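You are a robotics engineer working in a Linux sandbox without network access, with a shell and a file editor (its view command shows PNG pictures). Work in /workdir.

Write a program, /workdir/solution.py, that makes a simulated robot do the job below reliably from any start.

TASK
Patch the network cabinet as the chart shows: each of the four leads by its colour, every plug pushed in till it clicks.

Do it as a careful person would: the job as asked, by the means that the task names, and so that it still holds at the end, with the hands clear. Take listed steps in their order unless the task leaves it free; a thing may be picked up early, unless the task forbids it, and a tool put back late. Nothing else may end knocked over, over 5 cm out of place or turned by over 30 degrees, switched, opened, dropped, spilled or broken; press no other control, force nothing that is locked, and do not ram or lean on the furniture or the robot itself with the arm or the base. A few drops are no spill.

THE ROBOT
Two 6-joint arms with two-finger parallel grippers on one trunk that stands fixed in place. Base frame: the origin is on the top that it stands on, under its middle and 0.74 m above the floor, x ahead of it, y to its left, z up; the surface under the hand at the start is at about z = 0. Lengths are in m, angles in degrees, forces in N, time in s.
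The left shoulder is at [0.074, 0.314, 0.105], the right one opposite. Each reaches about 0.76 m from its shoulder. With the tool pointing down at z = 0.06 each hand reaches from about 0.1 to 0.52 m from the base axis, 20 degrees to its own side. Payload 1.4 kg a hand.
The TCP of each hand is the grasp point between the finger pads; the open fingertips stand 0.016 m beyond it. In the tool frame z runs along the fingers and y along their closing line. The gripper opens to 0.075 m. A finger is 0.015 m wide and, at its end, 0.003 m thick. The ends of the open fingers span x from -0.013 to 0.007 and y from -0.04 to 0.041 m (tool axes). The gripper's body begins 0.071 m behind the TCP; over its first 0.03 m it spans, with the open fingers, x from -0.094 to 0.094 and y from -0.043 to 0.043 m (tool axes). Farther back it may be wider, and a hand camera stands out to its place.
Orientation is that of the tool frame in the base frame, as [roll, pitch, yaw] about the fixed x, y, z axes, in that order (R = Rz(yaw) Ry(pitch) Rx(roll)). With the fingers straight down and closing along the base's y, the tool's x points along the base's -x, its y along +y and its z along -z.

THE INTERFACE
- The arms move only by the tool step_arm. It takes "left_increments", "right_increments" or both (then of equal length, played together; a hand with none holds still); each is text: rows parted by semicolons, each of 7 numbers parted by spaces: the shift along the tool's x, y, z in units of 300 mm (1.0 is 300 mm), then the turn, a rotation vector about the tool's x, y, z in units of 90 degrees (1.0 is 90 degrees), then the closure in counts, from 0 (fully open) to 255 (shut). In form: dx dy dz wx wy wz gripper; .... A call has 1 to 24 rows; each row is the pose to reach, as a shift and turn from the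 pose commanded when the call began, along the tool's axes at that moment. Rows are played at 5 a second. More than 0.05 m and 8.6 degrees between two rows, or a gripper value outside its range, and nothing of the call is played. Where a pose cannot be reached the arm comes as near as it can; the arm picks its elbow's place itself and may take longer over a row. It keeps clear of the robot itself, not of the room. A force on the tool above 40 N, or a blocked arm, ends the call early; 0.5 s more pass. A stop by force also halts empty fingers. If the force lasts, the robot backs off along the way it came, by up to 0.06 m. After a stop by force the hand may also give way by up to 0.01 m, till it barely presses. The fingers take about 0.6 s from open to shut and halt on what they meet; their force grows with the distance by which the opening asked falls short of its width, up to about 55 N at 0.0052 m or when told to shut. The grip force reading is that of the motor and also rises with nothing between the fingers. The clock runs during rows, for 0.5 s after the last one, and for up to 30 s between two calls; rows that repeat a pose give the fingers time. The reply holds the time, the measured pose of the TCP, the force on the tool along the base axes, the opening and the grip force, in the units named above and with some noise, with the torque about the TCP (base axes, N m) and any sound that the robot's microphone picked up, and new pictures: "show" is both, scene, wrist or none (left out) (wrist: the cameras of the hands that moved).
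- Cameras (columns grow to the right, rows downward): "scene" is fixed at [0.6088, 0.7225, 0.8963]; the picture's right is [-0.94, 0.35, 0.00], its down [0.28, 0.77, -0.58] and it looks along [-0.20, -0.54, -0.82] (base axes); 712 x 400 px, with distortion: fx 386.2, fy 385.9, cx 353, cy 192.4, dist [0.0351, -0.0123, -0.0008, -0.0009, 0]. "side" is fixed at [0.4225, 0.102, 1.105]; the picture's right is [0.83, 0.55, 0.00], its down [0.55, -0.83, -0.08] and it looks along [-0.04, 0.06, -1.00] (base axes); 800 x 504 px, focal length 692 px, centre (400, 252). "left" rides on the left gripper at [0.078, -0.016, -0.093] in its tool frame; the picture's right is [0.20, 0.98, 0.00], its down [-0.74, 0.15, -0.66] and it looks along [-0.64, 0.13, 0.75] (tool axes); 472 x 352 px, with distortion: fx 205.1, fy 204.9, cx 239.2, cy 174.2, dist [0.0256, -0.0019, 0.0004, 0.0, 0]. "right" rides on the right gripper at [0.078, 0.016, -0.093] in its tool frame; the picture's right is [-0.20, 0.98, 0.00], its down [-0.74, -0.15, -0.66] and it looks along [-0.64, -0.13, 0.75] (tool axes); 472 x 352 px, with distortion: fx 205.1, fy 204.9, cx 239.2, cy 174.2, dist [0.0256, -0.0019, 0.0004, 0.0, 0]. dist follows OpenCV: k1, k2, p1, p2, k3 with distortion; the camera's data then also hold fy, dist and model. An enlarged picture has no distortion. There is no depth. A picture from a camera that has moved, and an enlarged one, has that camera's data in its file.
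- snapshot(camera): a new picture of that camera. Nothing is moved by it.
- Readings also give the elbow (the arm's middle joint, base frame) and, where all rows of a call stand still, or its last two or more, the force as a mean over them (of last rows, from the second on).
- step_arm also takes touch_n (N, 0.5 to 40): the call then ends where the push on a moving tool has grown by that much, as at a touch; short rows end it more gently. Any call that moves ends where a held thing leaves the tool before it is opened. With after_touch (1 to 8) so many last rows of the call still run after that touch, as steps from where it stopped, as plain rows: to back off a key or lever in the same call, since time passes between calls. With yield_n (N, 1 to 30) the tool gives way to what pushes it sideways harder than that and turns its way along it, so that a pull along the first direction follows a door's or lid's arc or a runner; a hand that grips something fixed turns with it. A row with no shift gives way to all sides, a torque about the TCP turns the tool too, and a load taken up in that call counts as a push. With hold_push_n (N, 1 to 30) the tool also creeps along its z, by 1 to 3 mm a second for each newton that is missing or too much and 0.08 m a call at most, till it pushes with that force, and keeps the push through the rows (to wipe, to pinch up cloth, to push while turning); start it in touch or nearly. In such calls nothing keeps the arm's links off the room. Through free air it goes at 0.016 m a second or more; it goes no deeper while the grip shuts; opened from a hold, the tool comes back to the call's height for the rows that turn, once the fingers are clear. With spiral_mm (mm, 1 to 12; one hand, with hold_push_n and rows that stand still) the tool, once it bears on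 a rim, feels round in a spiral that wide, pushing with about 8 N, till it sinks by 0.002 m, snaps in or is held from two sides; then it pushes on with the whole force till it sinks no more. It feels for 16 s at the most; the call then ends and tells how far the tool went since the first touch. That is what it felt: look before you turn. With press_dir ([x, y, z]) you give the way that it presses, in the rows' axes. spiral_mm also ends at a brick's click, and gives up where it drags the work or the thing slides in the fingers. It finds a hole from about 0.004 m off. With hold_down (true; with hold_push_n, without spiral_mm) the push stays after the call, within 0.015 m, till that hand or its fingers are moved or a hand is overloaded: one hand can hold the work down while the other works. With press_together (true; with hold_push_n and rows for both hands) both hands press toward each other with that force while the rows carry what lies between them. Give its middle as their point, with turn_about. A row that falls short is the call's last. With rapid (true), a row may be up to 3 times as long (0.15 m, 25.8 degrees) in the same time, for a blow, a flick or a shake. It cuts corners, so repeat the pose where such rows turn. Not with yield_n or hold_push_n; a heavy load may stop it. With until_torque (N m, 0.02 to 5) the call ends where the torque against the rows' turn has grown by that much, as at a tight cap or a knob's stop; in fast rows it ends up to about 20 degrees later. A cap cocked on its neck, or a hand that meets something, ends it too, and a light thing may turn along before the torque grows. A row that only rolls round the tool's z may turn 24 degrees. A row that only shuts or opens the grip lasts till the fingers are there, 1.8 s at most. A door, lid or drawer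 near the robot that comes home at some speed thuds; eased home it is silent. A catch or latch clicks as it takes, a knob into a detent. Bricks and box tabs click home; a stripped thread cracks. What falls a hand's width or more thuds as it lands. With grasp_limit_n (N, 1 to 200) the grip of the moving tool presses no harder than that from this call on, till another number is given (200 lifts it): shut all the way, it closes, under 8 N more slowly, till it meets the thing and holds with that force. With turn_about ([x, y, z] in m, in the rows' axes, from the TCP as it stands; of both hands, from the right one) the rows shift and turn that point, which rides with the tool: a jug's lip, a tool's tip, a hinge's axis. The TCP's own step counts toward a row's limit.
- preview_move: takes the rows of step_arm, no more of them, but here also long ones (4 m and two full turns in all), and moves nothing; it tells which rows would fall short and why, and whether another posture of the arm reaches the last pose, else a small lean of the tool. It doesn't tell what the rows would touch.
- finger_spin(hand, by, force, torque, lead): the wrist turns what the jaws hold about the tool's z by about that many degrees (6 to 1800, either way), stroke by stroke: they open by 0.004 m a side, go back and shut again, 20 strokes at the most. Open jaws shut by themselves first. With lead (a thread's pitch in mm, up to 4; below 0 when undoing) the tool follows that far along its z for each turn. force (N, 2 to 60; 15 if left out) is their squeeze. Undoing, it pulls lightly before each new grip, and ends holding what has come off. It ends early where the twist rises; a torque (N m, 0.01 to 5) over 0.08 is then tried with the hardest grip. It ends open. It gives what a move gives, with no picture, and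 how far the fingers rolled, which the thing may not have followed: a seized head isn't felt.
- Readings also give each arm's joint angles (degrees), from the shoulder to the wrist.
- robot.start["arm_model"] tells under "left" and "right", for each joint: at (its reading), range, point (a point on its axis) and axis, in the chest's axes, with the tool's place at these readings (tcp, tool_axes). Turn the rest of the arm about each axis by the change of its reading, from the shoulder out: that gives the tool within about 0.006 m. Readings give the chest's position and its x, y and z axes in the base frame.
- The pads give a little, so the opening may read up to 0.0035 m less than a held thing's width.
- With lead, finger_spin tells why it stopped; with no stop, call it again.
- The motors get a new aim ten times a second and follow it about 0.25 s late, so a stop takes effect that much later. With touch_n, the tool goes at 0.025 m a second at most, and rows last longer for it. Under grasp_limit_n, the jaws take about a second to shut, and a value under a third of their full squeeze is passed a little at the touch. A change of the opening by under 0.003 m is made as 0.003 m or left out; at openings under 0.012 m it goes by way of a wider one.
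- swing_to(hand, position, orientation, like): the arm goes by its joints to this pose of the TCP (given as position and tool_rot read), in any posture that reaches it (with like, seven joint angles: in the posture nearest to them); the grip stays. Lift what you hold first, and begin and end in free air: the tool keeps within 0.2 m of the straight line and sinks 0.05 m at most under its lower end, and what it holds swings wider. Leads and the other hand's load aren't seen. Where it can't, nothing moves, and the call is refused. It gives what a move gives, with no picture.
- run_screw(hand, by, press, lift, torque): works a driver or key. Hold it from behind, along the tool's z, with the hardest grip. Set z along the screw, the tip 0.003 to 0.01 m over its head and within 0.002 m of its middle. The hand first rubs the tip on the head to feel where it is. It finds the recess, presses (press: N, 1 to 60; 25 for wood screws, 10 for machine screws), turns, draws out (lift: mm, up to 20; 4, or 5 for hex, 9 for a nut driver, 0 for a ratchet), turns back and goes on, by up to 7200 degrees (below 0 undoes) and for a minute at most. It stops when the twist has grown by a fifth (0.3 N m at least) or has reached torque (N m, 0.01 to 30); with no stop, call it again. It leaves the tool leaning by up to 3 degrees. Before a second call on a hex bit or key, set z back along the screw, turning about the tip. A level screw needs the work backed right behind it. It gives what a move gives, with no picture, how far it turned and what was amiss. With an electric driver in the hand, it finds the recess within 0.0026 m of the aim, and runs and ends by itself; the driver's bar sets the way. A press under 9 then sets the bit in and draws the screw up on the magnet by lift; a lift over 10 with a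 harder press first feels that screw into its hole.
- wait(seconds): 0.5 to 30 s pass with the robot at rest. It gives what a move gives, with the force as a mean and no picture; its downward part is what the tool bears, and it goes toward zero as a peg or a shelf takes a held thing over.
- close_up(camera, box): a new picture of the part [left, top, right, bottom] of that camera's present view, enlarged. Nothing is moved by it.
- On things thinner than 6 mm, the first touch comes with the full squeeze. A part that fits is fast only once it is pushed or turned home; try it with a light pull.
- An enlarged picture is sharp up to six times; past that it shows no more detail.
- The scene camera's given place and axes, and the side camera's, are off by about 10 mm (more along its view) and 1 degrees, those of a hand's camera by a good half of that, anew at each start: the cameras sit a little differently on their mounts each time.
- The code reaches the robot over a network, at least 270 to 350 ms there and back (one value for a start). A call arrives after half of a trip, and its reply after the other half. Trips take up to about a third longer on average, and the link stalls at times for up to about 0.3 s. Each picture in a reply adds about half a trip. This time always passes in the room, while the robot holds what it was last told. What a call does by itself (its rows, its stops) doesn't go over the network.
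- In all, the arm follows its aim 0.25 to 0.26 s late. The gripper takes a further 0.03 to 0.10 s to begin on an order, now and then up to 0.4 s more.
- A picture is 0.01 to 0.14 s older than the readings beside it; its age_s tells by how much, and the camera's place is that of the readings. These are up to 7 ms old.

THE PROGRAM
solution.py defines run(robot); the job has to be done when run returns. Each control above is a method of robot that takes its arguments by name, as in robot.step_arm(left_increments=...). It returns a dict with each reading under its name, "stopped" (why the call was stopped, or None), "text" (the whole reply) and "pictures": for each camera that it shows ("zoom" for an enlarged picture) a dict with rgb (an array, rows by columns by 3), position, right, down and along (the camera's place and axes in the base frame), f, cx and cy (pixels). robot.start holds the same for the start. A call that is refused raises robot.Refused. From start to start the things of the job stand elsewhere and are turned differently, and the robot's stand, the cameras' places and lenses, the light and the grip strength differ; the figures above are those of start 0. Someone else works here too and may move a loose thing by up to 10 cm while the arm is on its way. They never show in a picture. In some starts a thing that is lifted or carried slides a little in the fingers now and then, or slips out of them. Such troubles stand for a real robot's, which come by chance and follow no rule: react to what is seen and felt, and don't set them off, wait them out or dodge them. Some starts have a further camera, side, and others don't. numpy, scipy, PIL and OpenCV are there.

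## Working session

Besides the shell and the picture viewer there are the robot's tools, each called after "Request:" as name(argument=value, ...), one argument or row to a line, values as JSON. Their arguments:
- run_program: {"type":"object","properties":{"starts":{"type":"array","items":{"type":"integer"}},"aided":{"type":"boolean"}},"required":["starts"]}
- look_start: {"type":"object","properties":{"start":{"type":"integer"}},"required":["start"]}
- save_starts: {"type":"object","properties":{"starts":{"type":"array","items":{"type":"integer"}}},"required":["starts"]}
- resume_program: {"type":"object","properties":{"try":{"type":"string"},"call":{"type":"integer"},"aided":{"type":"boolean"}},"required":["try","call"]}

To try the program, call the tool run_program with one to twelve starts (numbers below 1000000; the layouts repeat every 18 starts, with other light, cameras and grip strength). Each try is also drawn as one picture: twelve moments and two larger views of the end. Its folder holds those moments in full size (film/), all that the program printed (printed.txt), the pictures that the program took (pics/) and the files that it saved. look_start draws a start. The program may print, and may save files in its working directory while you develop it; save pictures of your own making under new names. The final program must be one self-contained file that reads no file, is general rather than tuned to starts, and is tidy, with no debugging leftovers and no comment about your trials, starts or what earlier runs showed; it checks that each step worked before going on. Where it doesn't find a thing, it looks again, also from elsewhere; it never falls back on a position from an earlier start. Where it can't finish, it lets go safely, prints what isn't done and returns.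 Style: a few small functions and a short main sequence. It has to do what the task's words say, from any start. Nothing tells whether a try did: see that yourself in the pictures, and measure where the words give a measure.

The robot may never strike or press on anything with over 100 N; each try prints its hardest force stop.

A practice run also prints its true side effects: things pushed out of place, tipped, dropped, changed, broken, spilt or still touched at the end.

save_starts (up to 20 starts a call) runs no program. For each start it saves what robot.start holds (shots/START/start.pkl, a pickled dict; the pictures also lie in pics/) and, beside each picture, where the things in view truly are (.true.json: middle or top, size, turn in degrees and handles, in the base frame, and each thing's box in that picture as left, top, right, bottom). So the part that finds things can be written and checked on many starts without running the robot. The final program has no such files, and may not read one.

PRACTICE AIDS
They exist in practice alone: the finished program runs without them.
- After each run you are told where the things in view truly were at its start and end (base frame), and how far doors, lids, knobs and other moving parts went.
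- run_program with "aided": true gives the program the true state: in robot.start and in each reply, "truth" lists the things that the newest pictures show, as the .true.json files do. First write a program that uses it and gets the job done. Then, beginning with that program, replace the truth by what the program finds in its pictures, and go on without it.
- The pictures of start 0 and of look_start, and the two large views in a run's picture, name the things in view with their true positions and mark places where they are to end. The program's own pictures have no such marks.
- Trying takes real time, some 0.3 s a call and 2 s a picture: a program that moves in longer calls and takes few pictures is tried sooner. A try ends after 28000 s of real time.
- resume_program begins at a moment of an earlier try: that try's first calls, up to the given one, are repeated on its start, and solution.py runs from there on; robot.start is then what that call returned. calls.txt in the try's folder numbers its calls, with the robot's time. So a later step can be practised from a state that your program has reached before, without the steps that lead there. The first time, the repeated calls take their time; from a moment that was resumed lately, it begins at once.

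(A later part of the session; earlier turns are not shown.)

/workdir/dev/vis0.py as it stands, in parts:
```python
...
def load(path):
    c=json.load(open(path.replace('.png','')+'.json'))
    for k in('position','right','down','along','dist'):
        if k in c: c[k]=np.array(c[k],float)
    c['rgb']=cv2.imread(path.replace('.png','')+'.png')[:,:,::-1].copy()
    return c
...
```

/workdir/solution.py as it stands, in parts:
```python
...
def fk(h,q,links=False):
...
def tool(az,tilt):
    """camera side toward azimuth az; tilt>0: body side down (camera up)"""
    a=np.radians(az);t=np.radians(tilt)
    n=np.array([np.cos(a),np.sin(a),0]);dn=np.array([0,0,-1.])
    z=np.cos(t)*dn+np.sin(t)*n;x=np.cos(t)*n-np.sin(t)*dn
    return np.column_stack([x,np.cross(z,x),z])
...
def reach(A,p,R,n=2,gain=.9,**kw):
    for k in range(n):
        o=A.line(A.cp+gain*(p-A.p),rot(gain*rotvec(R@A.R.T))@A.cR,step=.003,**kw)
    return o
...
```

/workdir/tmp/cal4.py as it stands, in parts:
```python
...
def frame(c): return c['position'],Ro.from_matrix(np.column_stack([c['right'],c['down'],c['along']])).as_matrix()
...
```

View /workdir/tmp/m.png

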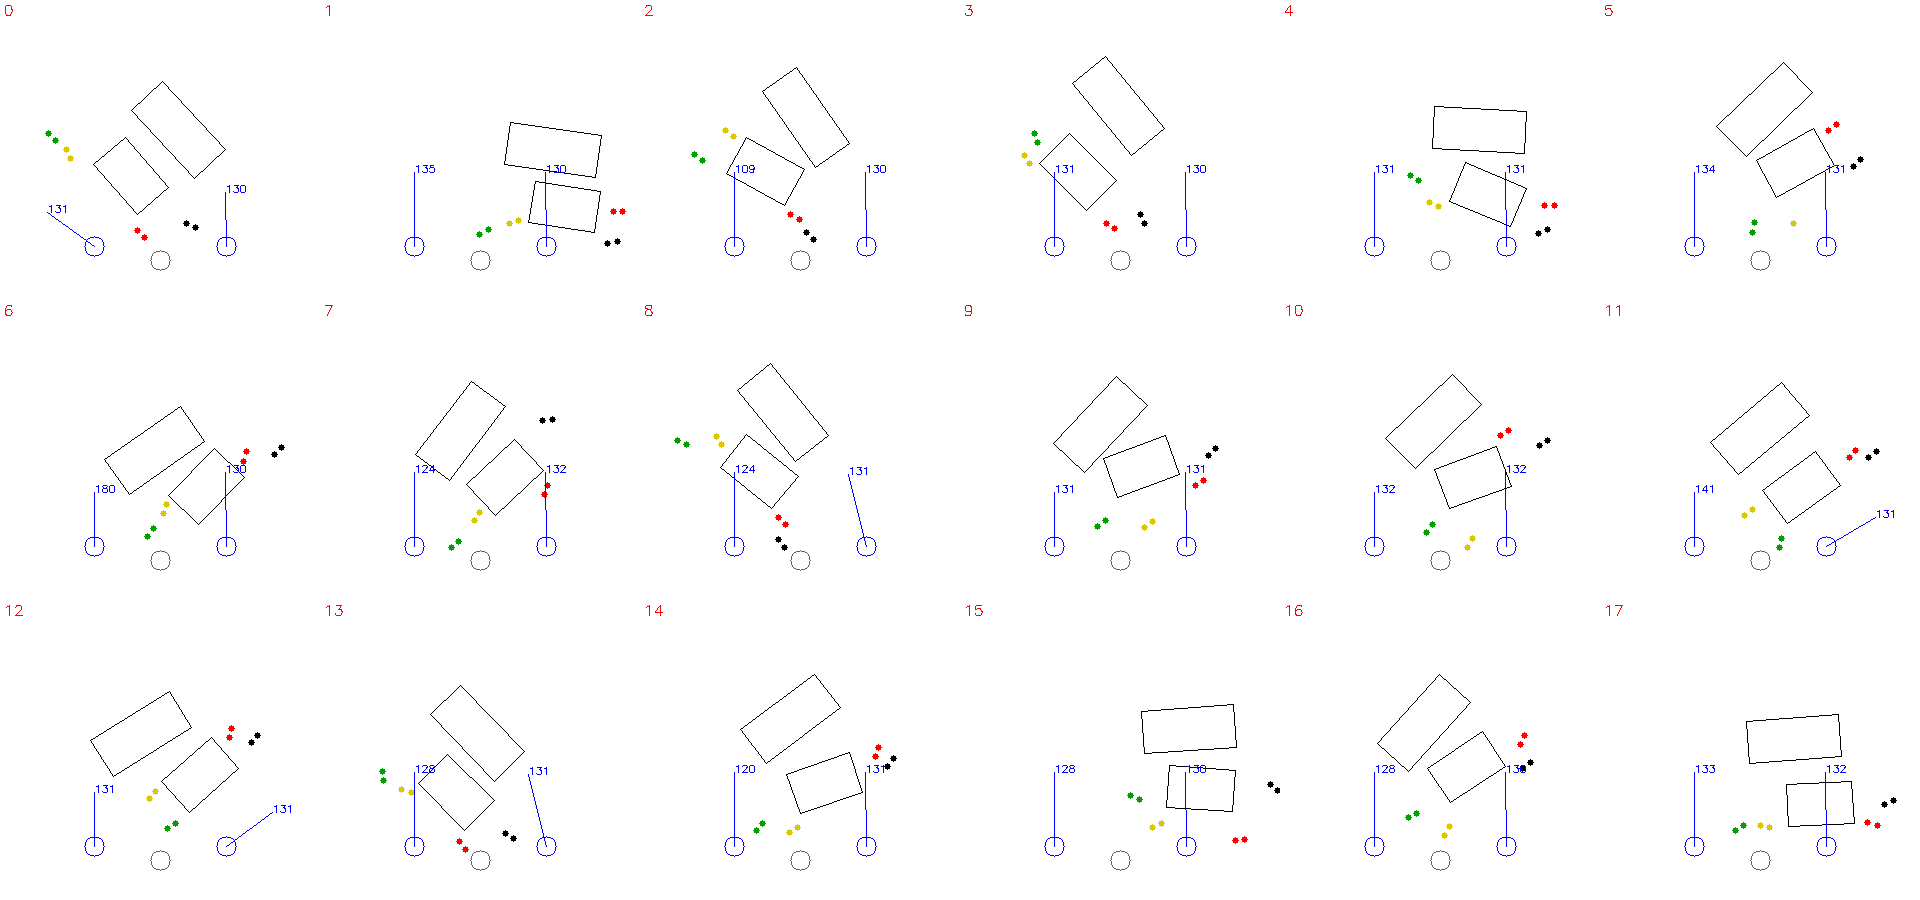

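```bash
cd /workdir; python3 - <<'E'
import pickle
for s in (0,5,9):
    st=pickle.load(open(f'shots/{s}/start.pkl','rb'))
    print(st['arm_model']['left']['joints'][0] if 'joints' in st['arm_model']['left'] else st['arm_model']['left'], st['chest position'])
    print({k:(v['f'],v['cx'],v['cy'],v['rgb'].shape,v['rgb'].dtype) for k,v in st['pictures'].items()})
E
cat runs/010_start13/printed.txt | tail -20 | cut -c1-400; ls runs/010_start13
```

```text
{'at': [-46.23, 4.1, 0.0, 99.02, 76.58, 90.5, -45.83], 'range': [[-148.0, 173.0], [-88.0, 118.0], [0.0, 0.0], [2.0, 175.0], [-88.0, 88.0], [2.0, 178.0], [-118.0, 118.0]], 'point': [[0.06, 0.3, -0.0409], [0.0739, 0.3144, 0.0], [0.0739, 0.3144, 0.0], [0.0869, 0.3281, 0.2634], [0.2614, 0.5102, 0.2661], [0.289, 0.539, 0.1923], [0.2615, 0.5108, 0.1568]], 'axis': [[0.0, 0.0, -1.0], [-0.7221, 0.6918, 0.0], [0.0, 0.0, 0.0], [-0.7221, 0.6918, 0.0], [-0.7221, 0.6918, 0.0], [0.6918, 0.7221, 0.005], [0.0028, -0.0096, 1.0]], 'slides': [False, False, False, False, False, False, False], 'tcp': [0.2172, 0.5118, 0.026], 'tool_axes': [[-1.0, -0.007, 0.0027], [-0.007, 0.9999, 0.0096], [-0.0028, 0.0096, -1.0]]} [-0.0, -0.0, 0.1051]
{'scene': (386.2, 353.0, 192.4, (400, 712, 3), dtype('uint8')), 'right': (205.1, 239.2, 174.2, (352, 472, 3), dtype('uint8')), 'left': (205.1, 239.2, 174.2, (352, 472, 3), dtype('uint8')), 'side': (692.4, 400.0, 252.0, (504, 800, 3), dtype('uint8'))}
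{'at': [0.25, 24.97, 0.0, 71.83, 83.06, 89.73, 0.55], 'range': [[-148.0, 173.0], [-88.0, 118.0], [0.0, 0.0], [2.0, 175.0], [-88.0, 88.0], [2.0, 178.0], [-118.0, 118.0]], 'point': [[0.06, 0.3, -0.0409], [0.08, 0.2999, 0.0], [0.08, 0.2999, 0.0], [0.1914, 0.2994, 0.2394], [0.4418, 0.2983, 0.2699], [0.4815, 0.2982, 0.196], [0.4421, 0.2982, 0.1606]], 'axis': [[0.0, 0.0, -1.0], [0.0043, 1.0, 0.0], [0.0, 0.0, 0.0], [0.0043, 1.0, 0.0], [0.0043, 1.0, 0.0], [1.0, -0.0043, 0.0024], [-0.0023, 0.0048, 1.0]], 'slides': [False, False, False, False, False, False, False], 'tcp': [0.3984, 0.2973, 0.0295], 'tool_axes': [[-1.0, -0.0053, -0.0023], [-0.0053, 1.0, -0.0048], [0.0023, -0.0048, -1.0]]} [-0.0002, -0.0001, 0.1051]
{'scene': (553.0, 353.0, 192.4, (400, 712, 3), dtype('uint8')), 'right': (205.1, 239.2, 174.2, (352, 472, 3), dtype('uint8')), 'left': (205.1, 239.2, 174.2, (352, 472, 3), dtype('uint8')), 'side': (558.6, 400.0, 252.0, (504, 800, 3), dtype('uint8'))}
{'at': [0.31, 4.01, 0.0, 98.95, 76.67, 89.71, 0.5], 'range': [[-148.0, 173.0], [-88.0, 118.0], [0.0, 0.0], [2.0, 175.0], [-88.0, 88.0], [2.0, 178.0], [-118.0, 118.0]], 'point': [[0.06, 0.3, -0.0409], [0.08, 0.2999, 0.0], [0.08, 0.2999, 0.0], [0.0985, 0.2998, 0.2634], [0.3507, 0.2984, 0.2669], [0.3907, 0.2982, 0.1931], [0.3514, 0.2982, 0.1576]], 'axis': [[0.0, 0.0, -1.0], [0.0055, 1.0, 0.0], [0.0, 0.0, 0.0], [0.0055, 1.0, 0.0], [0.0055, 1.0, 0.0], [1.0, -0.0055, 0.0064], [-0.0064, 0.005, 1.0]], 'slides': [False, False, False, False, False, False, False], 'tcp': [0.3082, 0.2974, 0.0263], 'tool_axes': [[-1.0, -0.0033, -0.0063], [-0.0033, 1.0, -0.005], [0.0064, -0.005, -1.0]]} [0.0001, -0.0002, 0.1051]
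{'scene': (431.1, 353.0, 192.4, (400, 712, 3), dtype('uint8')), 'right': (205.1, 239.2, 174.2, (352, 472, 3), dtype('uint8')), 'left': (205.1, 239.2, 174.2, (352, 472, 3), dtype('uint8')), 'side': (540.7, 400.0, 252.0, (504, 800, 3), dtype('uint8'))}
play t 60.4 p [0.4098 0.1609 0.076 ] err [ 1.5 -1.  -0.1] [ 0.1 -0.2 -0.6] F [-0.8  1.8  8.9] gap 0.0135 55.3  
    shift plug in cab [-111.7   46.7   66. ] -134.0 1 in tool [-4.8  2.3 15. ]
play t 62.5 p [0.4097 0.1611 0.075 ] err [ 1.4 -0.8  2.9] [-0.3 -0.2 -0.6] F [-4.3  3.6 17.6] gap 0.0135 55.1  
    down plug in cab [-111.7   46.7   66. ] -134.0 0 in tool [-5.5  2.2 14.2]
play t 64.5 p [0.4091 0.1614 0.0734] err [ 0.8 -0.5  5.3] [-0.4 -0.4 -0.6] F [-8.5  5.9 22.3] gap 0.0135 55.0  
    down plug in cab [-111.7   46.7   66. ] -134.0 0 in tool [-6.8  2.4 13.3]
play t 66.6 p [0.4089 0.1615 0.0703] err [ 0.6 -0.4  6.2] [-0.7 -0.3 -0.6] F [-8.8  5.2 23.9] gap 0.0135 55.4  
    down plug in cab [-111.   46.   66.] -134.0 0 in tool [-8.1  1.8 10.4]
play t 68.7 p [0.4082 0.1614 0.0688] err [-0.1 -0.5  8.7] [-0.7 -0.4 -0.7] F [-13.3   9.7  32.9] gap 0.0135 55.2  
    down plug in cab [-111.   46.   66.] -134.0 1 in tool [-9.2  2.3  9.4]
play t 70.8 p [0.4086 0.1616 0.0742] err [ 0.3 -0.3 18.1] [-1.  -1.1 -0.6] F [-6.1  3.5 16.1] gap 0.0135 54.4 ST 3 (left hand):  passed its limit at 42  
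    down plug in cab [-111.   46.   66.] -134.0 1 in tool [-5.9  1.9 13.9]
play t 74.8 p [0.4086 0.1628 0.0643] err [ 0.   1.2 -9.9] [-0.1  0.2  0.2] F [-1.8  0.4  4. ] gap 0.0135 54.9 ST 10 (left hand):  passed its limit at 40 {'heard': 'snap'}
    push plug in cab [-112.4   44.5   55. ] -134.0 0 in tool [-4.9  2.5 14.5]
calls.txt
film
film.png
log.pkl
pics
printed.txt
solution.py
```

```bash
mkdir -p /workdir/src; cd /workdir; cat > src/a_geometry.py <<'E'
"""Patches the network cabinet as its chart shows.

The arm that faces the cabinet does the work and sees with its hand camera. It takes each plug
from the table with a light grip, turns it nose down between the fingers against the back of the
switch, lines it up over its socket and pushes it in until it clicks.

Lengths are in mm and angles in degrees. The cabinet's frame has u along the rows of sockets, v
from the switch toward the panel and z up from the table.
"""
import cv2
import numpy as np
from scipy.optimize import least_squares

X, Y, Z = np.eye(3)


class Trouble(Exception):
    """A step has not worked."""


# ------------------------------------------------------------------ geometry

def rotation(vector):
    return cv2.Rodrigues(np.radians(np.asarray(vector, float)))[0]


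def turn_of(matrix):
    return np.degrees(cv2.Rodrigues(matrix)[0].ravel())


def unit(vector):
    return vector / np.linalg.norm(vector)


def heading(vector):
    return np.degrees(np.arctan2(vector[1], vector[0]))


def wrap(angle):
    return (angle + 180) % 360 - 180


class Pose:
    """A frame: its origin p and its axes, the columns of R."""

    def __init__(self, p=(0, 0, 0), R=np.eye(3)):
        self.p, self.R = np.asarray(p, float), R

    def __call__(self, points):
        return np.asarray(points, float) @ self.R.T + self.p

    def __matmul__(self, other):
        return Pose(self(other.p), self.R @ other.R)

    def __add__(self, shift):
        return Pose(self.p + shift, self.R)

    def local(self, points):
        return (np.asarray(points, float) - self.p) @ self.R

    def inverse(self):
        return Pose(-self.p @ self.R, self.R.T)

    def toward(self, other, part):
        return Pose(self.p + part * (other.p - self.p), self.R @ rotation(part * turn_of(self.R.T @ other.R)))

    def apart(self, other):
        return np.linalg.norm(other.p - self.p), np.linalg.norm(turn_of(self.R.T @ other.R))


def upright(x, y, yaw, z=0):
    return Pose((x, y, z), rotation(yaw * Z))


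def tool_axes(facing, lean):
    """The fingers point down, the camera is on the side `facing`, and the hand leans to that side."""
    return rotation(facing * Z) @ rotation(lean * Y) @ np.diag([1., -1., -1.])


# ------------------------------------------------------------------ the arm's links

SHOULDER = {'left': np.array([60., 300., 105.]), 'right': np.array([60., -300., 105.])}
LOWEST = np.array([-145., -88., 2., -88., 2., -118.])
HIGHEST = np.array([145., 118., 175., 88., 178., 118.])
FLANGE = np.array([[0., 0., 1.], [0., 1., 0.], [-1., 0., 0.]])


def forward(side, q):
    """The tool's pose at these joint angles, and the frame of the wrist's second joint."""
    R = rotation(q[0] * Z)
    p = SHOULDER[side] + 20 * R[:, 0]
    for angle, link in ((q[1], (0, 0, 264)), (q[2] - 90, (245, 0, 60)), (q[3], (74, 0, 0))):
        R = R @ rotation(angle * Y)
        p = p + R @ link
    wrist = Pose(p, R)
    R = R @ rotation((90 - q[4]) * Z) @ rotation(q[5] * X)
    return Pose(p + R @ (166.3, 0, -44), R @ FLANGE), wrist


def joints_for(side, pose):
    """The joint angles that put the tool at this pose, or None beyond the arm's length."""
    wrist = pose((-44, 0, -166.3)) - SHOULDER[side]
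    swivel = heading(wrist)
    along = rotation(-swivel * Z) @ pose.R[:, 2]
    pitch = (np.arctan2(-along[2], along[0]) + np.pi / 2) % (2 * np.pi) - np.pi / 2
    yaw = np.degrees(np.arcsin(np.clip(along[1], -1, 1)))
    out = np.hypot(wrist[0], wrist[1]) - 20 - 74 * np.cos(pitch)
    up = wrist[2] + 74 * np.sin(pitch)
    upper, fore = 264, np.hypot(245, 60)
    cosine = (out ** 2 + up ** 2 - upper ** 2 - fore ** 2) / (2 * upper * fore)
    if abs(cosine) > 1:
        return None
    bend = np.arccos(cosine)
    shoulder = np.degrees(np.arctan2(out, up) - np.arctan2(fore * np.sin(bend), upper + fore * cosine))
    elbow, pitch = np.degrees(bend + np.arctan2(60, 245)), np.degrees(pitch)
    roll = (rotation(swivel * Z) @ rotation(pitch * Y) @ rotation(yaw * Z)).T @ pose.R @ FLANGE.T
    return np.array([swivel, shoulder, elbow, pitch - shoulder - elbow + 90, 90 - yaw, heading(roll[1:, 1])])


# ------------------------------------------------------------------ pictures

def camera_pose(picture):
    axes = np.column_stack([picture['right'], picture['down'], picture['along']])
    left, _, right = np.linalg.svd(axes)
    return Pose(1000 * np.asarray(picture['position']), left @ right)


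class View:
    """A hand camera's picture without distortion, with the joint readings and the camera's best-known pose."""

    def __init__(self, hand, picture):
        self.f = picture['f']
        self.centre = np.array([picture['cx'], picture['cy']]) - .5
        self.rgb = np.ascontiguousarray(picture['rgb'])
        if picture.get('dist') is not None:
            lens = np.array([[self.f, 0, self.centre[0]], [0, picture['fy'], self.centre[1]], [0, 0, 1]])
            plain = np.array([[self.f, 0, self.centre[0]], [0, self.f, self.centre[1]], [0, 0, 1]])
            self.rgb = cv2.undistort(self.rgb, lens, np.asarray(picture['dist'], float), None, plain)
        self.size = np.array(self.rgb.shape[1::-1])
        self.q = joints_for(hand.side, camera_pose(picture) @ hand.given_mount.inverse())
        self.hand, self.gap, self.play = hand, hand.gap, np.zeros(6)
        self.place()

    def place(self):
        self.tool = forward(self.hand.side, self.q + self.hand.offsets + self.play)[0]
        self.pose = self.tool @ self.hand.mount

    def project(self, points, pose=None):
        local = (pose or self.pose).local(points)
        return self.centre + self.f * local[..., :2] / np.maximum(local[..., 2:], 1)

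    def shows(self, points, border=0):
        pixels = self.project(points)
        return np.all((pixels >= border) & (pixels < self.size - 1 - border), axis=-1)

    def ray(self, pixel):
        return self.pose.R @ unit(np.append(np.asarray(pixel) - self.centre, self.f))

    def sample(self, image, points):
        pixels = self.project(points).astype(np.float32)
        return cv2.remap(image, pixels[..., 0], pixels[..., 1], cv2.INTER_LINEAR)


def grid(frame, half_x, half_y, step):
    """Points that cover a rectangle around a frame's origin, as rows (y) by columns (x)."""
    x, y = (step * np.arange(-round(half / step), round(half / step) + 1) for half in (half_x, half_y))
    return frame.p + x[None, :, None] * frame.R[:, 0] + y[:, None, None] * frame.R[:, 1]


E
cat > src/b_hand.py <<'E'
# ------------------------------------------------------------------ a hand

class Hand:
    """Moves one arm and takes its pictures. Poses are true ones: the readings corrected by `offsets`."""

    def __init__(self, robot, side):
        self.robot, self.side = robot, side
        self.offsets, self.closure = np.zeros(6), 0
        self.read(robot.start)
        self.aim = self.reading
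        self.whole = robot.start['pictures'][side]
        self.mount = self.given_mount = self.reading.inverse() @ camera_pose(self.whole)

    def read(self, reply):
        roll, pitch, yaw = reply[self.side + '_tool_rot']
        axes = rotation(yaw * Z) @ rotation(pitch * Y) @ rotation(roll * X)
        self.reading = Pose(1000 * np.array(reply[self.side + '_position']), axes)
        self.gap = 1000 * reply[self.side + '_finger_gap']
        return reply

    @property
    def q(self):
        return joints_for(self.side, self.reading) + self.offsets

    @property
    def pose(self):
        return forward(self.side, self.q)[0]

    @property
    def target(self):
        """Where the tool is told to be."""
        return forward(self.side, joints_for(self.side, self.aim) + self.offsets)[0]

    def margin(self, pose):
        """How far the joints are from their limits at this pose; below 0 it is out of reach."""
        q = joints_for(self.side, pose)
        return -90 if q is None else min((q - self.offsets - LOWEST).min(), (HIGHEST - q + self.offsets).min())

    def follow(self, path, **options):
        """Plays a list of joint angles, one a row, and gives the last reply."""
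        aims = [forward(self.side, np.clip(q - self.offsets, LOWEST + .5, HIGHEST - .5))[0] for q in path]
        for first in range(0, len(aims), 24):
            steps = [self.aim.inverse() @ aim for aim in aims[first:first + 24]]
            rows = [' '.join('%.5f' % value for value in (*step.p / 300, *turn_of(step.R) / 90)) + ' %d' % self.closure
                    for step in steps]
            reply = self.read(self.robot.step_arm(**{self.side + '_increments': ';'.join(rows)}, **options))
            self.aim = self.reading if reply['stopped'] else self.aim @ steps[-1]
            if reply['stopped']:
                break
        return reply

    def trace(self, poses, **options):
        path = [joints_for(self.side, pose) for pose in poses]
        if any(q is None for q in path):
            raise Trouble('a move is out of reach')
        return self.follow(path, **options)

    def line(self, goal, step=25, **options):
        return self.trace(straight(self.target, goal, step), **options)

    def grip(self, gap, force=200):
        self.closure = int(np.clip(255 * (1 - gap / 75), 0, 255))
        return self.trace([self.target] * 2, grasp_limit_n=force)

    def look(self, at=None, zoom=1):
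        """The camera's whole picture, or the part around a point enlarged."""
        if at is None:
            return View(self, self.robot.snapshot(camera=self.side)['pictures'][self.side])
        size = np.array(self.whole['rgb'].shape[1::-1])
        local = (self.pose @ self.mount).local(at)
        middle = np.array([self.whole['cx'], self.whole['cy']]) + self.whole['f'] * local[:2] / local[2]
        corner = np.clip(middle - size / zoom / 2, 0, size - size / zoom)
        box = [float(value) for value in (*corner, *corner + size / zoom)]
        return View(self, self.robot.close_up(camera=self.side, box=box)['pictures']['zoom'])


def straight(start, goal, step, turn=7):
    """Poses along a straight line, at most `step` and `turn` apart."""
    length, angle = start.apart(goal)
    count = int(max(length / step, angle / turn)) + 1
    return [start.toward(goal, (i + 1) / count) for i in range(count)]


def by_joints(side, start, goal, step=35, turn=7.5):
    """Joint angles evenly from start to goal, so close that the tool's poses are at most `step` and `turn` apart."""
    poses = [forward(side, q)[0] for q in np.linspace(start, goal, 9)]
    length, angle = 8 * np.max([a.apart(b) for a, b in zip(poses, poses[1:])], axis=0)
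    return list(np.linspace(start, goal, int(max(length / step, angle / turn)) + 2)[1:])


E
cat > dev/hook.py <<'E'
# ---- development hooks
import pickle, time
np.set_printoptions(suppress=True, precision=1, linewidth=250)
LOG = []
class Spy:
    def __init__(s, robot):
        s.r = robot; s.start = robot.start; s.Refused = robot.Refused; s.n = 0; s.last = robot.start; s.f = open('log.pkl', 'wb')
        pickle.dump(('start', {}, robot.start), s.f)
    def __getattr__(s, name):
        def call(**kw):
            o = getattr(s.r, name)(**kw); s.n += 1; s.last = o
            pickle.dump((name, kw, o), s.f); s.f.flush()
            return o
        return call
E
cat > dev/mk.sh <<'E'
#!/bin/bash
cd /workdir; cat src/[a-y]_*.py "$@" > solution.py
E
cat > dev/s1.py <<'E'
def run(robot):
    robot = Spy(robot)
    for side, sign in (('left', -1), ('right', 1)):
        h = Hand(robot, side)
        h.look()
        q = np.array([h.q[0], -20, 105, 85, 90, 0.])
        h.follow(by_joints(side, h.q, q)); h.look()
        h.closure = 255
        for a in (-10, 35):
            q = np.array([sign * a, -20, 105, 85, 90, 0.])
            h.follow(by_joints(side, h.q, q)); h.look()
        q = np.array([sign * 25, -25, 88, 86, 90, 0.])
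        h.follow(by_joints(side, h.q, q)); h.look()
        print(side, h.q - q, h.pose.p)
E
dev/mk.sh dev/hook.py dev/s1.py; python3 - <<'E'
import sys; sys.path.insert(0,'/workdir'); sys.path.insert(0,'/workdir/dev')
import solution as S, kin, numpy as np
for i in range(5):
    q=np.random.uniform([-90,-30,50,-30,40,-100],[90,60,140,80,140,100])
    P=S.forward('right',q)[0];p,R=kin.fk('right',q)
    print(np.abs(P.p-p*1e3).max(),np.abs(P.R-R).max(),np.abs(S.joints_for('right',P)-q).max())
print(np.abs(S.tool_axes(40,25)-kin.tool(40,-25)).max())
E
```

```text
1.1368683772161603e-13 2.220446049250313e-16 1.4210854715202004e-14
5.684341886080802e-14 2.220446049250313e-16 1.4210854715202004e-14
1.1368683772161603e-13 3.885780586188048e-16 9.947598300641403e-14
8.526512829121202e-14 2.7755575615628914e-16 1.4210854715202004e-14
2.2737367544323206e-13 5.551115123125783e-16 1.4210854715202004e-14
0.0
```

Request:
run_program(
  starts=[0,1,2,4,5,6,7,9,12,13,15,17],
  aided=true,
)

```text
start 0: the program ran to its end; ended at 19 s after 18 calls; force stops 0; side effects: none; picture: runs/011_start0/film.png
truly, at the start (base frame, m): yellow lead middle [0.531, 0.318, 0.003]; yellow plug middle [0.501, 0.425, 0.006], turned -153.0 degrees; yellow plug middle [0.462, 0.405, 0.006], turned -153.0 degrees; green lead middle [0.632, 0.413, 0.003]; green plug middle [0.574, 0.507, 0.006], turned -137.0 degrees; green plug middle [0.542, 0.476, 0.006], turned -137.0 degrees; red lead middle [0.192, 0.008, 0.003]; red plug middle [0.133, 0.101, 0.006], turned -136.0 degrees; red plug middle [0.101, 0.07, 0.006], turned -136.0 degrees; black lead middle [0.257, -0.179, 0.003]; black plug middle [0.167, -0.119, 0.006], turned -112.0 degrees; black plug middle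 [0.15, -0.16, 0.006], turned -112.0 degrees; patch chart middle [0.591, -0.086, 0.133], turned -137.0 degrees; network cabinet middle [0.381, 0.13, 0.021], turned -139.0 degrees
truly, at the end (base frame, m): yellow lead middle [0.531, 0.318, 0.003]; yellow plug middle [0.501, 0.425, 0.006], turned -153.0 degrees; yellow plug middle [0.462, 0.405, 0.006], turned -153.0 degrees; green lead middle [0.632, 0.413, 0.003]; green plug middle [0.574, 0.507, 0.006], turned -137.0 degrees; green plug middle [0.542, 0.476, 0.006], turned -137.0 degrees; red lead middle [0.192, 0.008, 0.003]; red plug middle [0.133, 0.101, 0.006], turned -136.0 degrees; red plug middle [0.101, 0.07, 0.006], turned -136.0 degrees; black lead middle [0.257, -0.179, 0.003]; black plug middle [0.167, -0.119, 0.006], turned -112.0 degrees; black plug middle [0.15, -0.16, 0.006], turned -112.0 degrees; network cabinet middle [0.381, 0.13, 0.021], turned -139.0 degrees; patch chart middle [0.591, -0.086, 0.133], turned -137.0 degrees
left [-0.7 -0.3  0.5 -0.5 -0.2 -0.3] [227.8 219.6 279.4]
right [ 0.7  0.  -0.1 -0.2  0.2  0.6] [ 228.2 -219.5  281.2]

start 1: the program ran to its end; ended at 20 s after 18 calls; force stops 0; side effects: none; picture: runs/011_start1/film.png
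truly, at the start (base frame, m): yellow lead middle [0.273, -0.112, 0.003]; yellow plug middle [0.164, -0.132, 0.006], turned -68.0 degrees; yellow plug middle [0.18, -0.173, 0.006], turned -68.0 degrees; green lead middle [0.22, 0.038, 0.003]; green plug middle [0.116, 0.001, 0.006], turned -59.0 degrees; green plug middle [0.139, -0.037, 0.006], turned -59.0 degrees; red lead middle [0.327, -0.628, 0.003]; red plug middle [0.219, -0.605, 0.006], turned -91.0 degrees; red plug middle [0.219, -0.649, 0.006], turned -91.0 degrees; black lead middle [0.162, -0.645, 0.003]; black plug middle [0.077, -0.579, 0.006], turned -83.0 degrees; black plug middle [0.082, -0.623, 0.006], turned -83.0 degrees; patch chart middle [0.499, -0.332, 0.133], turned -98.0 degrees; network cabinet middle [0.241, -0.385, 0.021], turned -99.0 degrees
truly, at the end (base frame, m): yellow lead middle [0.273, -0.112, 0.003]; yellow plug middle [0.18, -0.173, 0.006], turned -68.0 degrees; green lead middle [0.22, 0.038, 0.003]; green plug middle [0.116, 0.001, 0.006], turned -59.0 degrees; green plug middle [0.139, -0.037, 0.006], turned -59.0 degrees; red lead middle [0.327, -0.628, 0.003]; red plug middle [0.219, -0.605, 0.006], turned -91.0 degrees; red plug middle [0.219, -0.649, 0.006], turned -91.0 degrees; black lead middle [0.162, -0.645, 0.003]; black plug middle [0.077, -0.579, 0.006], turned -83.0 degrees; black plug middle [0.082, -0.623, 0.006], turned -83.0 degrees; network cabinet middle [0.241, -0.385, 0.021], turned -99.0 degrees; patch chart middle [0.499, -0.332, 0.133], turned -98.0 degrees
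left [-0.1  0.   0.2 -0.3 -0.  -0.2] [229.1 220.8 279.8]
right [-0.4  0.   0.1 -0.2 -0.7 -0.3] [ 228.6 -221.   279.8]

start 2: the program ran to its end; ended at 19 s after 18 calls; force stops 0; side effects: none; picture: runs/011_start2/film.png
truly, at the start (base frame, m): yellow lead middle [0.659, 0.252, 0.003]; yellow plug middle [0.589, 0.337, 0.006], turned -129.0 degrees; yellow plug middle [0.561, 0.303, 0.006], turned -129.0 degrees; green lead middle [0.554, 0.399, 0.003]; green plug middle [0.48, 0.479, 0.006], turned -130.0 degrees; green plug middle [0.452, 0.445, 0.006], turned -130.0 degrees; red lead middle [0.291, -0.029, 0.003]; red plug middle [0.206, 0.041, 0.006], turned -118.0 degrees; red plug middle [0.185, 0.002, 0.006], turned -118.0 degrees; black lead middle [0.188, -0.117, 0.003]; black plug middle [0.123, -0.03, 0.006], turned -132.0 degrees; black plug middle [0.094, -0.063, 0.006], turned -132.0 degrees; network cabinet middle [0.403, 0.156, 0.021], turned -119.0 degrees; patch chart middle [0.648, -0.027, 0.133], turned -145.0 degrees
truly, at the end (base frame, m): yellow lead middle [0.659, 0.252, 0.003]; yellow plug middle [0.589, 0.337, 0.006], turned -129.0 degrees; yellow plug middle [0.561, 0.303, 0.006], turned -129.0 degrees; green lead middle [0.554, 0.399, 0.003]; green plug middle [0.48, 0.479, 0.006], turned -130.0 degrees; green plug middle [0.452, 0.445, 0.006], turned -130.0 degrees; red lead middle [0.291, -0.029, 0.003]; red plug middle [0.206, 0.041, 0.006], turned -118.0 degrees; red plug middle [0.185, 0.002, 0.006], turned -118.0 degrees; black lead middle [0.188, -0.117, 0.003]; black plug middle [0.123, -0.03, 0.006], turned -132.0 degrees; black plug middle [0.094, -0.063, 0.006], turned -132.0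 degrees; network cabinet middle [0.403, 0.156, 0.021], turned -119.0 degrees
left [ 0.7 -0.   0.1 -0.   0.1  0.5] [229.1 223.8 280.1]
right [ 0.5 -0.2  0.2 -0.1  0.2  0.3] [ 227.1 -220.8  280. ]

start 4: the program ran to its end; ended at 19 s after 18 calls; force stops 0; side effects: none; picture: runs/011_start4/film.png
truly, at the start (base frame, m): yellow lead middle [0.348, -0.021, 0.003]; yellow plug middle [0.261, 0.047, 0.006], turned -116.0 degrees; yellow plug middle [0.241, 0.007, 0.006], turned -116.0 degrees; green lead middle [0.47, 0.075, 0.003]; green plug middle [0.383, 0.136, 0.006], turned -122.0 degrees; green plug middle [0.36, 0.099, 0.006], turned -122.0 degrees; red lead middle [0.356, -0.504, 0.003]; red plug middle [0.249, -0.476, 0.006], turned -93.0 degrees; red plug middle [0.247, -0.52, 0.006], turned -93.0 degrees; black lead middle [0.228, -0.429, 0.003]; black plug middle [0.122, -0.449, 0.006], turned -67.0 degrees; black plug middle [0.139, -0.49, 0.006], turned -67.0 degrees; network cabinet middle [0.297, -0.218, 0.021], turned -113.0 degrees; patch chart middle [0.59, -0.179, 0.133], turned -93.0 degrees
truly, at the end (base frame, m): yellow lead middle [0.348, -0.021, 0.003]; yellow plug middle [0.261, 0.047, 0.006], turned -116.0 degrees; yellow plug middle [0.241, 0.007, 0.006], turned -116.0 degrees; green lead middle [0.47, 0.075, 0.003]; green plug middle [0.383, 0.136, 0.006], turned -122.0 degrees; green plug middle [0.36, 0.099, 0.006], turned -122.0 degrees; red lead middle [0.356, -0.504, 0.003]; red plug middle [0.249, -0.476, 0.006], turned -93.0 degrees; red plug middle [0.247, -0.52, 0.006], turned -93.0 degrees; black lead middle [0.228, -0.429, 0.003]; black plug middle [0.122, -0.449, 0.006], turned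 -67.0 degrees; black plug middle [0.139, -0.49, 0.006], turned -67.0 degrees; network cabinet middle [0.297, -0.218, 0.021], turned -113.0 degrees; patch chart middle [0.59, -0.179, 0.133], turned -93.0 degrees
left [-0.4  0.2  0.2 -0.2 -0.2 -0.2] [229.1 220.4 279. ]
right [-0.1 -0.1 -0.  -0.2 -0.5 -0.5] [ 228.2 -220.9  281. ]

start 5: the program ran to its end; ended at 20 s after 18 calls; force stops 0; side effects: none; picture: runs/011_start5/film.png
truly, at the start (base frame, m): yellow lead middle [0.208, -0.05, 0.003]; yellow plug middle [0.165, -0.152, 0.006], turned -34.0 degrees; green lead middle [0.163, 0.137, 0.003]; green plug middle [0.126, 0.033, 0.006], turned -8.0 degrees; green plug middle [0.17, 0.026, 0.006], turned -8.0 degrees; red lead middle [0.68, -0.257, 0.003]; red plug middle [0.589, -0.312, 0.006], turned -54.0 degrees; red plug middle [0.615, -0.348, 0.006], turned -54.0 degrees; black lead middle [0.532, -0.394, 0.003]; black plug middle [0.425, -0.424, 0.006], turned -45.0 degrees; black plug middle [0.456, -0.455, 0.006], turned -45.0 degrees; network cabinet middle [0.44, -0.16, 0.021], turned -61.0 degrees; patch chart middle [0.684, -0.021, 0.133], turned -46.0 degrees
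truly, at the end (base frame, m): yellow lead middle [0.208, -0.05, 0.003]; yellow plug middle [0.165, -0.152, 0.006], turned -34.0 degrees; green lead middle [0.163, 0.137, 0.003]; green plug middle [0.126, 0.033, 0.006], turned -8.0 degrees; green plug middle [0.17, 0.026, 0.006], turned -8.0 degrees; red lead middle [0.68, -0.257, 0.003]; red plug middle [0.589, -0.312, 0.006], turned -54.0 degrees; red plug middle [0.615, -0.348, 0.006], turned -54.0 degrees; black lead middle [0.532, -0.394, 0.003]; black plug middle [0.425, -0.424, 0.006], turned -45.0 degrees; black plug middle [0.456, -0.455, 0.006], turned -45.0 degrees; network cabinet middle [0.44, -0.16, 0.021], turned -61.0 degrees
left [ 0.2  0.1  0.2 -0.6  0.1  0.1] [230.3 221.  280. ]
right [-0.   0.5 -0.4 -0.1 -0.  -0. ] [ 230.3 -220.7  281. ]

start 6: the program ran to its end; ended at 19 s after 18 calls; force stops 0; side effects: none; picture: runs/011_start6/film.png
truly, at the start (base frame, m): yellow lead middle [0.259, 0.083, 0.003]; yellow plug middle [0.211, -0.014, 0.006], turned -18.0 degrees; yellow plug middle [0.253, -0.028, 0.006], turned -18.0 degrees; green lead middle [0.186, 0.133, 0.003]; green plug middle [0.108, 0.055, 0.006], turned -33.0 degrees; green plug middle [0.144, 0.03, 0.006], turned -33.0 degrees; red lead middle [0.515, -0.288, 0.003]; red plug middle [0.45, -0.38, 0.006], turned -14.0 degrees; red plug middle [0.492, -0.391, 0.006], turned -14.0 degrees; black lead middle [0.567, -0.458, 0.003]; black plug middle [0.479, -0.52, 0.006], turned -43.0 degrees; black plug middle [0.511, -0.55, 0.006], turned -43.0 degrees; network cabinet middle [0.335, -0.213, 0.021], turned -44.0 degrees; patch chart middle [0.496, 0.024, 0.133], turned -55.0 degrees
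truly, at the end (base frame, m): yellow lead middle [0.259, 0.083, 0.003]; yellow plug middle [0.211, -0.014, 0.006], turned -18.0 degrees; yellow plug middle [0.253, -0.028, 0.006], turned -18.0 degrees; green lead middle [0.186, 0.133, 0.003]; green plug middle [0.108, 0.055, 0.006], turned -33.0 degrees; green plug middle [0.144, 0.03, 0.006], turned -33.0 degrees; red lead middle [0.515, -0.288, 0.003]; red plug middle [0.45, -0.38, 0.006], turned -14.0 degrees; red plug middle [0.492, -0.391, 0.006], turned -14.0 degrees; black lead middle [0.567, -0.458, 0.003]; black plug middle [0.479, -0.52, 0.006], turned -43.0 degrees; black plug middle [0.511, -0.55, 0.006], turned -43.0 degrees; network cabinet middle [0.335, -0.213, 0.021], turned -44.0 degrees; patch chart middle [0.496, 0.024, 0.133], turned -55.0 degrees
left [ 0.2 -0.   1.2 -1.   0.1  0.1] [231.  221.  276.3]
right [-0.9  0.1 -0.3  0.1 -0.4 -0.7] [ 229.4 -223.6  281.3]

start 7: the program ran to its end; ended at 20 s after 18 calls; force stops 0; side effects: none; picture: runs/011_start7/film.png
truly, at the start (base frame, m): yellow lead middle [0.259, 0.102, 0.003]; yellow plug middle [0.179, 0.027, 0.006], turned -35.0 degrees; yellow plug middle [0.215, 0.001, 0.006], turned -35.0 degrees; green lead middle [0.152, 0.183, 0.003]; green plug middle [0.055, 0.13, 0.006], turned -50.0 degrees; green plug middle [0.084, 0.097, 0.006], turned -50.0 degrees; red lead middle [0.387, -0.294, 0.003]; red plug middle [0.297, -0.294, 0.006], turned -20.0 degrees; red plug middle [0.338, -0.309, 0.006], turned -20.0 degrees; black lead middle [0.742, -0.297, 0.003]; black plug middle [0.634, -0.286, 0.006], turned -84.0 degrees; black plug middle [0.638, -0.329, 0.006], turned -84.0 degrees; network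 cabinet middle [0.374, -0.114, 0.021], turned -47.0 degrees; patch chart middle [0.587, 0.089, 0.133], turned -37.0 degrees
truly, at the end (base frame, m): yellow lead middle [0.259, 0.102, 0.003]; yellow plug middle [0.179, 0.027, 0.006], turned -35.0 degrees; yellow plug middle [0.215, 0.001, 0.006], turned -35.0 degrees; green lead middle [0.152, 0.183, 0.003]; green plug middle [0.055, 0.13, 0.006], turned -50.0 degrees; green plug middle [0.084, 0.097, 0.006], turned -50.0 degrees; red lead middle [0.387, -0.294, 0.003]; red plug middle [0.297, -0.294, 0.006], turned -20.0 degrees; red plug middle [0.338, -0.309, 0.006], turned -20.0 degrees; black lead middle [0.742, -0.297, 0.003]; black plug middle [0.634, -0.286, 0.006], turned -84.0 degrees; black plug middle [0.638, -0.329, 0.006], turned -84.0 degrees; network cabinet middle [0.374, -0.114, 0.021], turned -47.0 degrees; patch chart middle [0.581, 0.084, 0.133], turned -35.0 degrees
left [-0.2 -0.1  0.1 -0.1 -0.2 -0.2] [228.1 221.4 280.6]
right [ 0.5 -0.2  0.7 -0.7  0.1  0.4] [ 228.6 -219.6  278.7]

start 9: the program ran to its end; ended at 19 s after 18 calls; force stops 0; side effects: none; picture: runs/011_start9/film.png
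truly, at the start (base frame, m): yellow lead middle [0.235, -0.052, 0.003]; yellow plug middle [0.15, -0.113, 0.006], turned -54.0 degrees; yellow plug middle [0.176, -0.148, 0.006], turned -54.0 degrees; green lead middle [0.253, 0.15, 0.003]; green plug middle [0.153, 0.103, 0.006], turned -53.0 degrees; green plug middle [0.179, 0.067, 0.006], turned -54.0 degrees; red lead middle [0.44, -0.3, 0.003]; red plug middle [0.338, -0.342, 0.006], turned -57.0 degrees; red plug middle [0.362, -0.378, 0.006], turned -57.0 degrees; black lead middle [0.57, -0.347, 0.003]; black plug middle [0.477, -0.402, 0.006], turned -48.0 degrees; black plug middle [0.506, -0.435, 0.006], turned -48.0 degrees; network cabinet middle [0.425, -0.099, 0.021], turned -70.0 degrees; patch chart middle [0.616, 0.088, 0.133], turned -43.0 degrees
truly, at the end (base frame, m): yellow lead middle [0.235, -0.052, 0.003]; yellow plug middle [0.15, -0.113, 0.006], turned -54.0 degrees; yellow plug middle [0.176, -0.148, 0.006], turned -54.0 degrees; green lead middle [0.253, 0.15, 0.003]; green plug middle [0.153, 0.103, 0.006], turned -53.0 degrees; green plug middle [0.179, 0.067, 0.006], turned -54.0 degrees; red lead middle [0.44, -0.3, 0.003]; red plug middle [0.338, -0.342, 0.006], turned -57.0 degrees; red plug middle [0.362, -0.378, 0.006], turned -57.0 degrees; black lead middle [0.57, -0.347, 0.003]; black plug middle [0.477, -0.402, 0.006], turned -48.0 degrees; black plug middle [0.506, -0.435, 0.006], turned -48.0 degrees; network cabinet middle [0.425, -0.099, 0.021], turned -70.0 degrees
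left [ 0.2  0.2 -0.3  0.3 -0.1  0.5] [228.6 222.9 280.6]
right [ 0.2  0.2  0.1 -0.3  0.3  0.1] [ 229.8 -220.8  279.7]

start 12: the program ran to its end; ended at 20 s after 18 calls; force stops 0; side effects: none; picture: runs/011_start12/film.png
truly, at the start (base frame, m): yellow lead middle [0.356, 0.122, 0.003]; yellow plug middle [0.278, 0.046, 0.006], turned -37.0 degrees; yellow plug middle [0.313, 0.02, 0.006], turned -37.0 degrees; green lead middle [0.226, 0.023, 0.003]; green plug middle [0.142, -0.034, 0.006], turned -61.0 degrees; green plug middle [0.164, -0.072, 0.006], turned -61.0 degrees; red lead middle [0.599, -0.215, 0.003]; red plug middle [0.556, -0.317, 0.006], turned -9.0 degrees; red plug middle [0.599, -0.324, 0.006], turned -9.0 degrees; black lead middle [0.627, -0.359, 0.003]; black plug middle [0.533, -0.414, 0.006], turned -45.0 degrees; black plug middle [0.564, -0.445, 0.006], turned -45.0 degrees; patch chart middle [0.572, 0.086, 0.133], turned -58.0 degrees; network cabinet middle [0.386, -0.184, 0.021], turned -48.0 degrees
truly, at the end (base frame, m): yellow lead middle [0.356, 0.122, 0.003]; yellow plug middle [0.278, 0.046, 0.006], turned -37.0 degrees; yellow plug middle [0.313, 0.02, 0.006], turned -37.0 degrees; green lead middle [0.226, 0.023, 0.003]; green plug middle [0.142, -0.034, 0.006], turned -61.0 degrees; green plug middle [0.164, -0.072, 0.006], turned -61.0 degrees; red lead middle [0.599, -0.215, 0.003]; red plug middle [0.556, -0.317, 0.006], turned -9.0 degrees; red plug middle [0.599, -0.324, 0.006], turned -9.0 degrees; black lead middle [0.627, -0.359, 0.003]; black plug middle [0.533, -0.414, 0.006], turned -45.0 degrees; black plug middle [0.564, -0.445, 0.006], turned -45.0 degrees;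 network cabinet middle [0.386, -0.184, 0.021], turned -48.0 degrees; patch chart middle [0.572, 0.086, 0.133], turned -58.0 degrees
left [ 0.   0.2 -0.2  0.   0.1 -0.1] [228.7 221.2 280.4]
right [ 0.1  0.4 -0.5  0.1 -0.   0.2] [ 229.3 -220.6  281.4]

start 13: the program ran to its end; ended at 21 s after 18 calls; force stops 0; side effects: none; picture: runs/011_start13/film.png
truly, at the start (base frame, m): yellow lead middle [0.411, 0.289, 0.005]; yellow plug middle [0.32, 0.359, 0.006], turned -116.0 degrees; yellow plug middle [0.307, 0.312, 0.006], turned -121.0 degrees; green lead middle [0.404, 0.336, 0.003]; green plug middle [0.403, 0.444, 0.006], turned -164.0 degrees; green plug middle [0.36, 0.438, 0.006], turned -170.0 degrees; red lead middle [0.123, -0.012, 0.003]; red plug middle [0.085, 0.091, 0.006], turned -148.0 degrees; red plug middle [0.048, 0.068, 0.006], turned -148.0 degrees; black lead middle [0.194, -0.198, 0.003]; black plug middle [0.122, -0.117, 0.006], turned -127.0 degrees; black plug middle [0.096, -0.152, 0.006], turned -127.0 degrees; network cabinet middle [0.308, 0.108, 0.021], turned -135.0 degrees; patch chart middle [0.577, 0.011, 0.133], turned -136.0 degrees
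truly, at the end (base frame, m): yellow lead middle [0.411, 0.289, 0.005]; yellow plug middle [0.32, 0.359, 0.006], turned -116.0 degrees; yellow plug middle [0.307, 0.312, 0.006], turned -121.0 degrees; green lead middle [0.404, 0.336, 0.003]; green plug middle [0.403, 0.444, 0.006], turned -164.0 degrees; green plug middle [0.36, 0.438, 0.006], turned -170.0 degrees; red lead middle [0.123, -0.012, 0.003]; red plug middle [0.085, 0.091, 0.006], turned -148.0 degrees; red plug middle [0.048, 0.068, 0.006], turned -148.0 degrees; black lead middle [0.194, -0.198, 0.003]; black plug middle [0.122, -0.117, 0.006], turned -127.0 degrees; black plug middle [0.096, -0.152, 0.006], turned -127.0 degrees; network cabinet middle [0.308, 0.108, 0.021], turned -135.0 degrees; patch chart middle [0.577, 0.011, 0.133], turned -136.0 degrees
left [-0.5 -0.2  0.3 -0.2 -0.2 -0.1] [227.5 220.4 279.6]
right [ 0.4 -0.2 -0.  -0.1 -0.1  0.2] [ 227.3 -220.   281.1]

start 15: the program ran to its end; ended at 20 s after 18 calls; force stops 0; side effects: none; picture: runs/011_start15/film.png
truly, at the start (base frame, m): yellow lead middle [0.257, -0.14, 0.003]; yellow plug middle [0.148, -0.149, 0.006], turned -69.0 degrees; yellow plug middle [0.164, -0.19, 0.006], turned -69.0 degrees; green lead middle [0.379, -0.117, 0.003]; green plug middle [0.293, -0.048, 0.006], turned -117.0 degrees; green plug middle [0.273, -0.087, 0.006], turned -117.0 degrees; red lead middle [0.198, -0.541, 0.003]; red plug middle [0.088, -0.523, 0.006], turned -84.0 degrees; red plug middle [0.093, -0.567, 0.006], turned -84.0 degrees; black lead middle [0.41, -0.767, 0.003]; black plug middle [0.342, -0.682, 0.006], turned -130.0 degrees; black plug middle [0.314, -0.716, 0.006], turned -130.0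 degrees; network cabinet middle [0.324, -0.369, 0.021], turned -94.0 degrees; patch chart middle [0.595, -0.314, 0.133], turned -86.0 degrees
truly, at the end (base frame, m): yellow lead middle [0.257, -0.14, 0.003]; yellow plug middle [0.148, -0.149, 0.006], turned -69.0 degrees; yellow plug middle [0.164, -0.19, 0.006], turned -69.0 degrees; green lead middle [0.379, -0.117, 0.003]; green plug middle [0.293, -0.048, 0.006], turned -117.0 degrees; green plug middle [0.273, -0.087, 0.006], turned -117.0 degrees; red lead middle [0.198, -0.541, 0.003]; red plug middle [0.088, -0.523, 0.006], turned -84.0 degrees; red plug middle [0.093, -0.567, 0.006], turned -84.0 degrees; black lead middle [0.41, -0.767, 0.003]; black plug middle [0.342, -0.682, 0.006], turned -130.0 degrees; black plug middle [0.314, -0.716, 0.006], turned -130.0 degrees; network cabinet middle [0.324, -0.369, 0.021], turned -94.0 degrees; patch chart middle [0.595, -0.314, 0.133], turned -86.0 degrees
left [-0.2 -0.4  0.9 -0.6 -0.  -0.4] [227.8 220.7 277.9]
right [-0.2  0.   0.2 -0.3  0.  -0.5] [ 229.5 -222.   279.9]

start 17: the program ran to its end; ended at 20 s after 18 calls; force stops 0; side effects: none; picture: runs/011_start17/film.png
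truly, at the start (base frame, m): yellow lead middle [0.26, -0.042, 0.003]; yellow plug middle [0.157, -0.001, 0.006], turned -100.0 degrees; yellow plug middle [0.149, -0.044, 0.006], turned -100.0 degrees; green lead middle [0.238, 0.151, 0.003]; green plug middle [0.135, 0.112, 0.006], turned -58.0 degrees; green plug middle [0.158, 0.075, 0.006], turned -58.0 degrees; red lead middle [0.268, -0.538, 0.008]; red plug middle [0.171, -0.49, 0.006], turned -105.0 degrees; red plug middle [0.159, -0.532, 0.006], turned -105.0 degrees; black lead middle [0.356, -0.538, 0.003]; black plug middle [0.251, -0.565, 0.006], turned -64.0 degrees; black plug middle [0.27, -0.605, 0.006], turned -64.0 degrees; network cabinet middle [0.255, -0.273, 0.021], turned -87.0 degrees; patch chart middle [0.55, -0.153, 0.133], turned -86.0 degrees
truly, at the end (base frame, m): yellow lead middle [0.26, -0.042, 0.003]; yellow plug middle [0.157, -0.001, 0.006], turned -100.0 degrees; yellow plug middle [0.149, -0.044, 0.006], turned -100.0 degrees; green lead middle [0.238, 0.151, 0.003]; green plug middle [0.135, 0.112, 0.006], turned -58.0 degrees; green plug middle [0.158, 0.075, 0.006], turned -58.0 degrees; red lead middle [0.268, -0.538, 0.008]; red plug middle [0.171, -0.49, 0.006], turned -105.0 degrees; red plug middle [0.159, -0.532, 0.006], turned -105.0 degrees; black lead middle [0.356, -0.538, 0.003]; black plug middle [0.251, -0.565, 0.006], turned -64.0 degrees; black plug middle [0.27, -0.605, 0.006], turned -64.0 degrees; network cabinet middle [0.255, -0.273, 0.021], turned -87.0 degrees; patch chart middle [0.55, -0.153, 0.133], turned -86.0 degrees
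left [ 0.4  0.2 -0.  -0.3  0.2  0.3] [230.4 221.6 280.5]
right [ 0.   0.   0.2 -0.4 -0.2 -0.1] [ 229.  -220.4  279.6]
```

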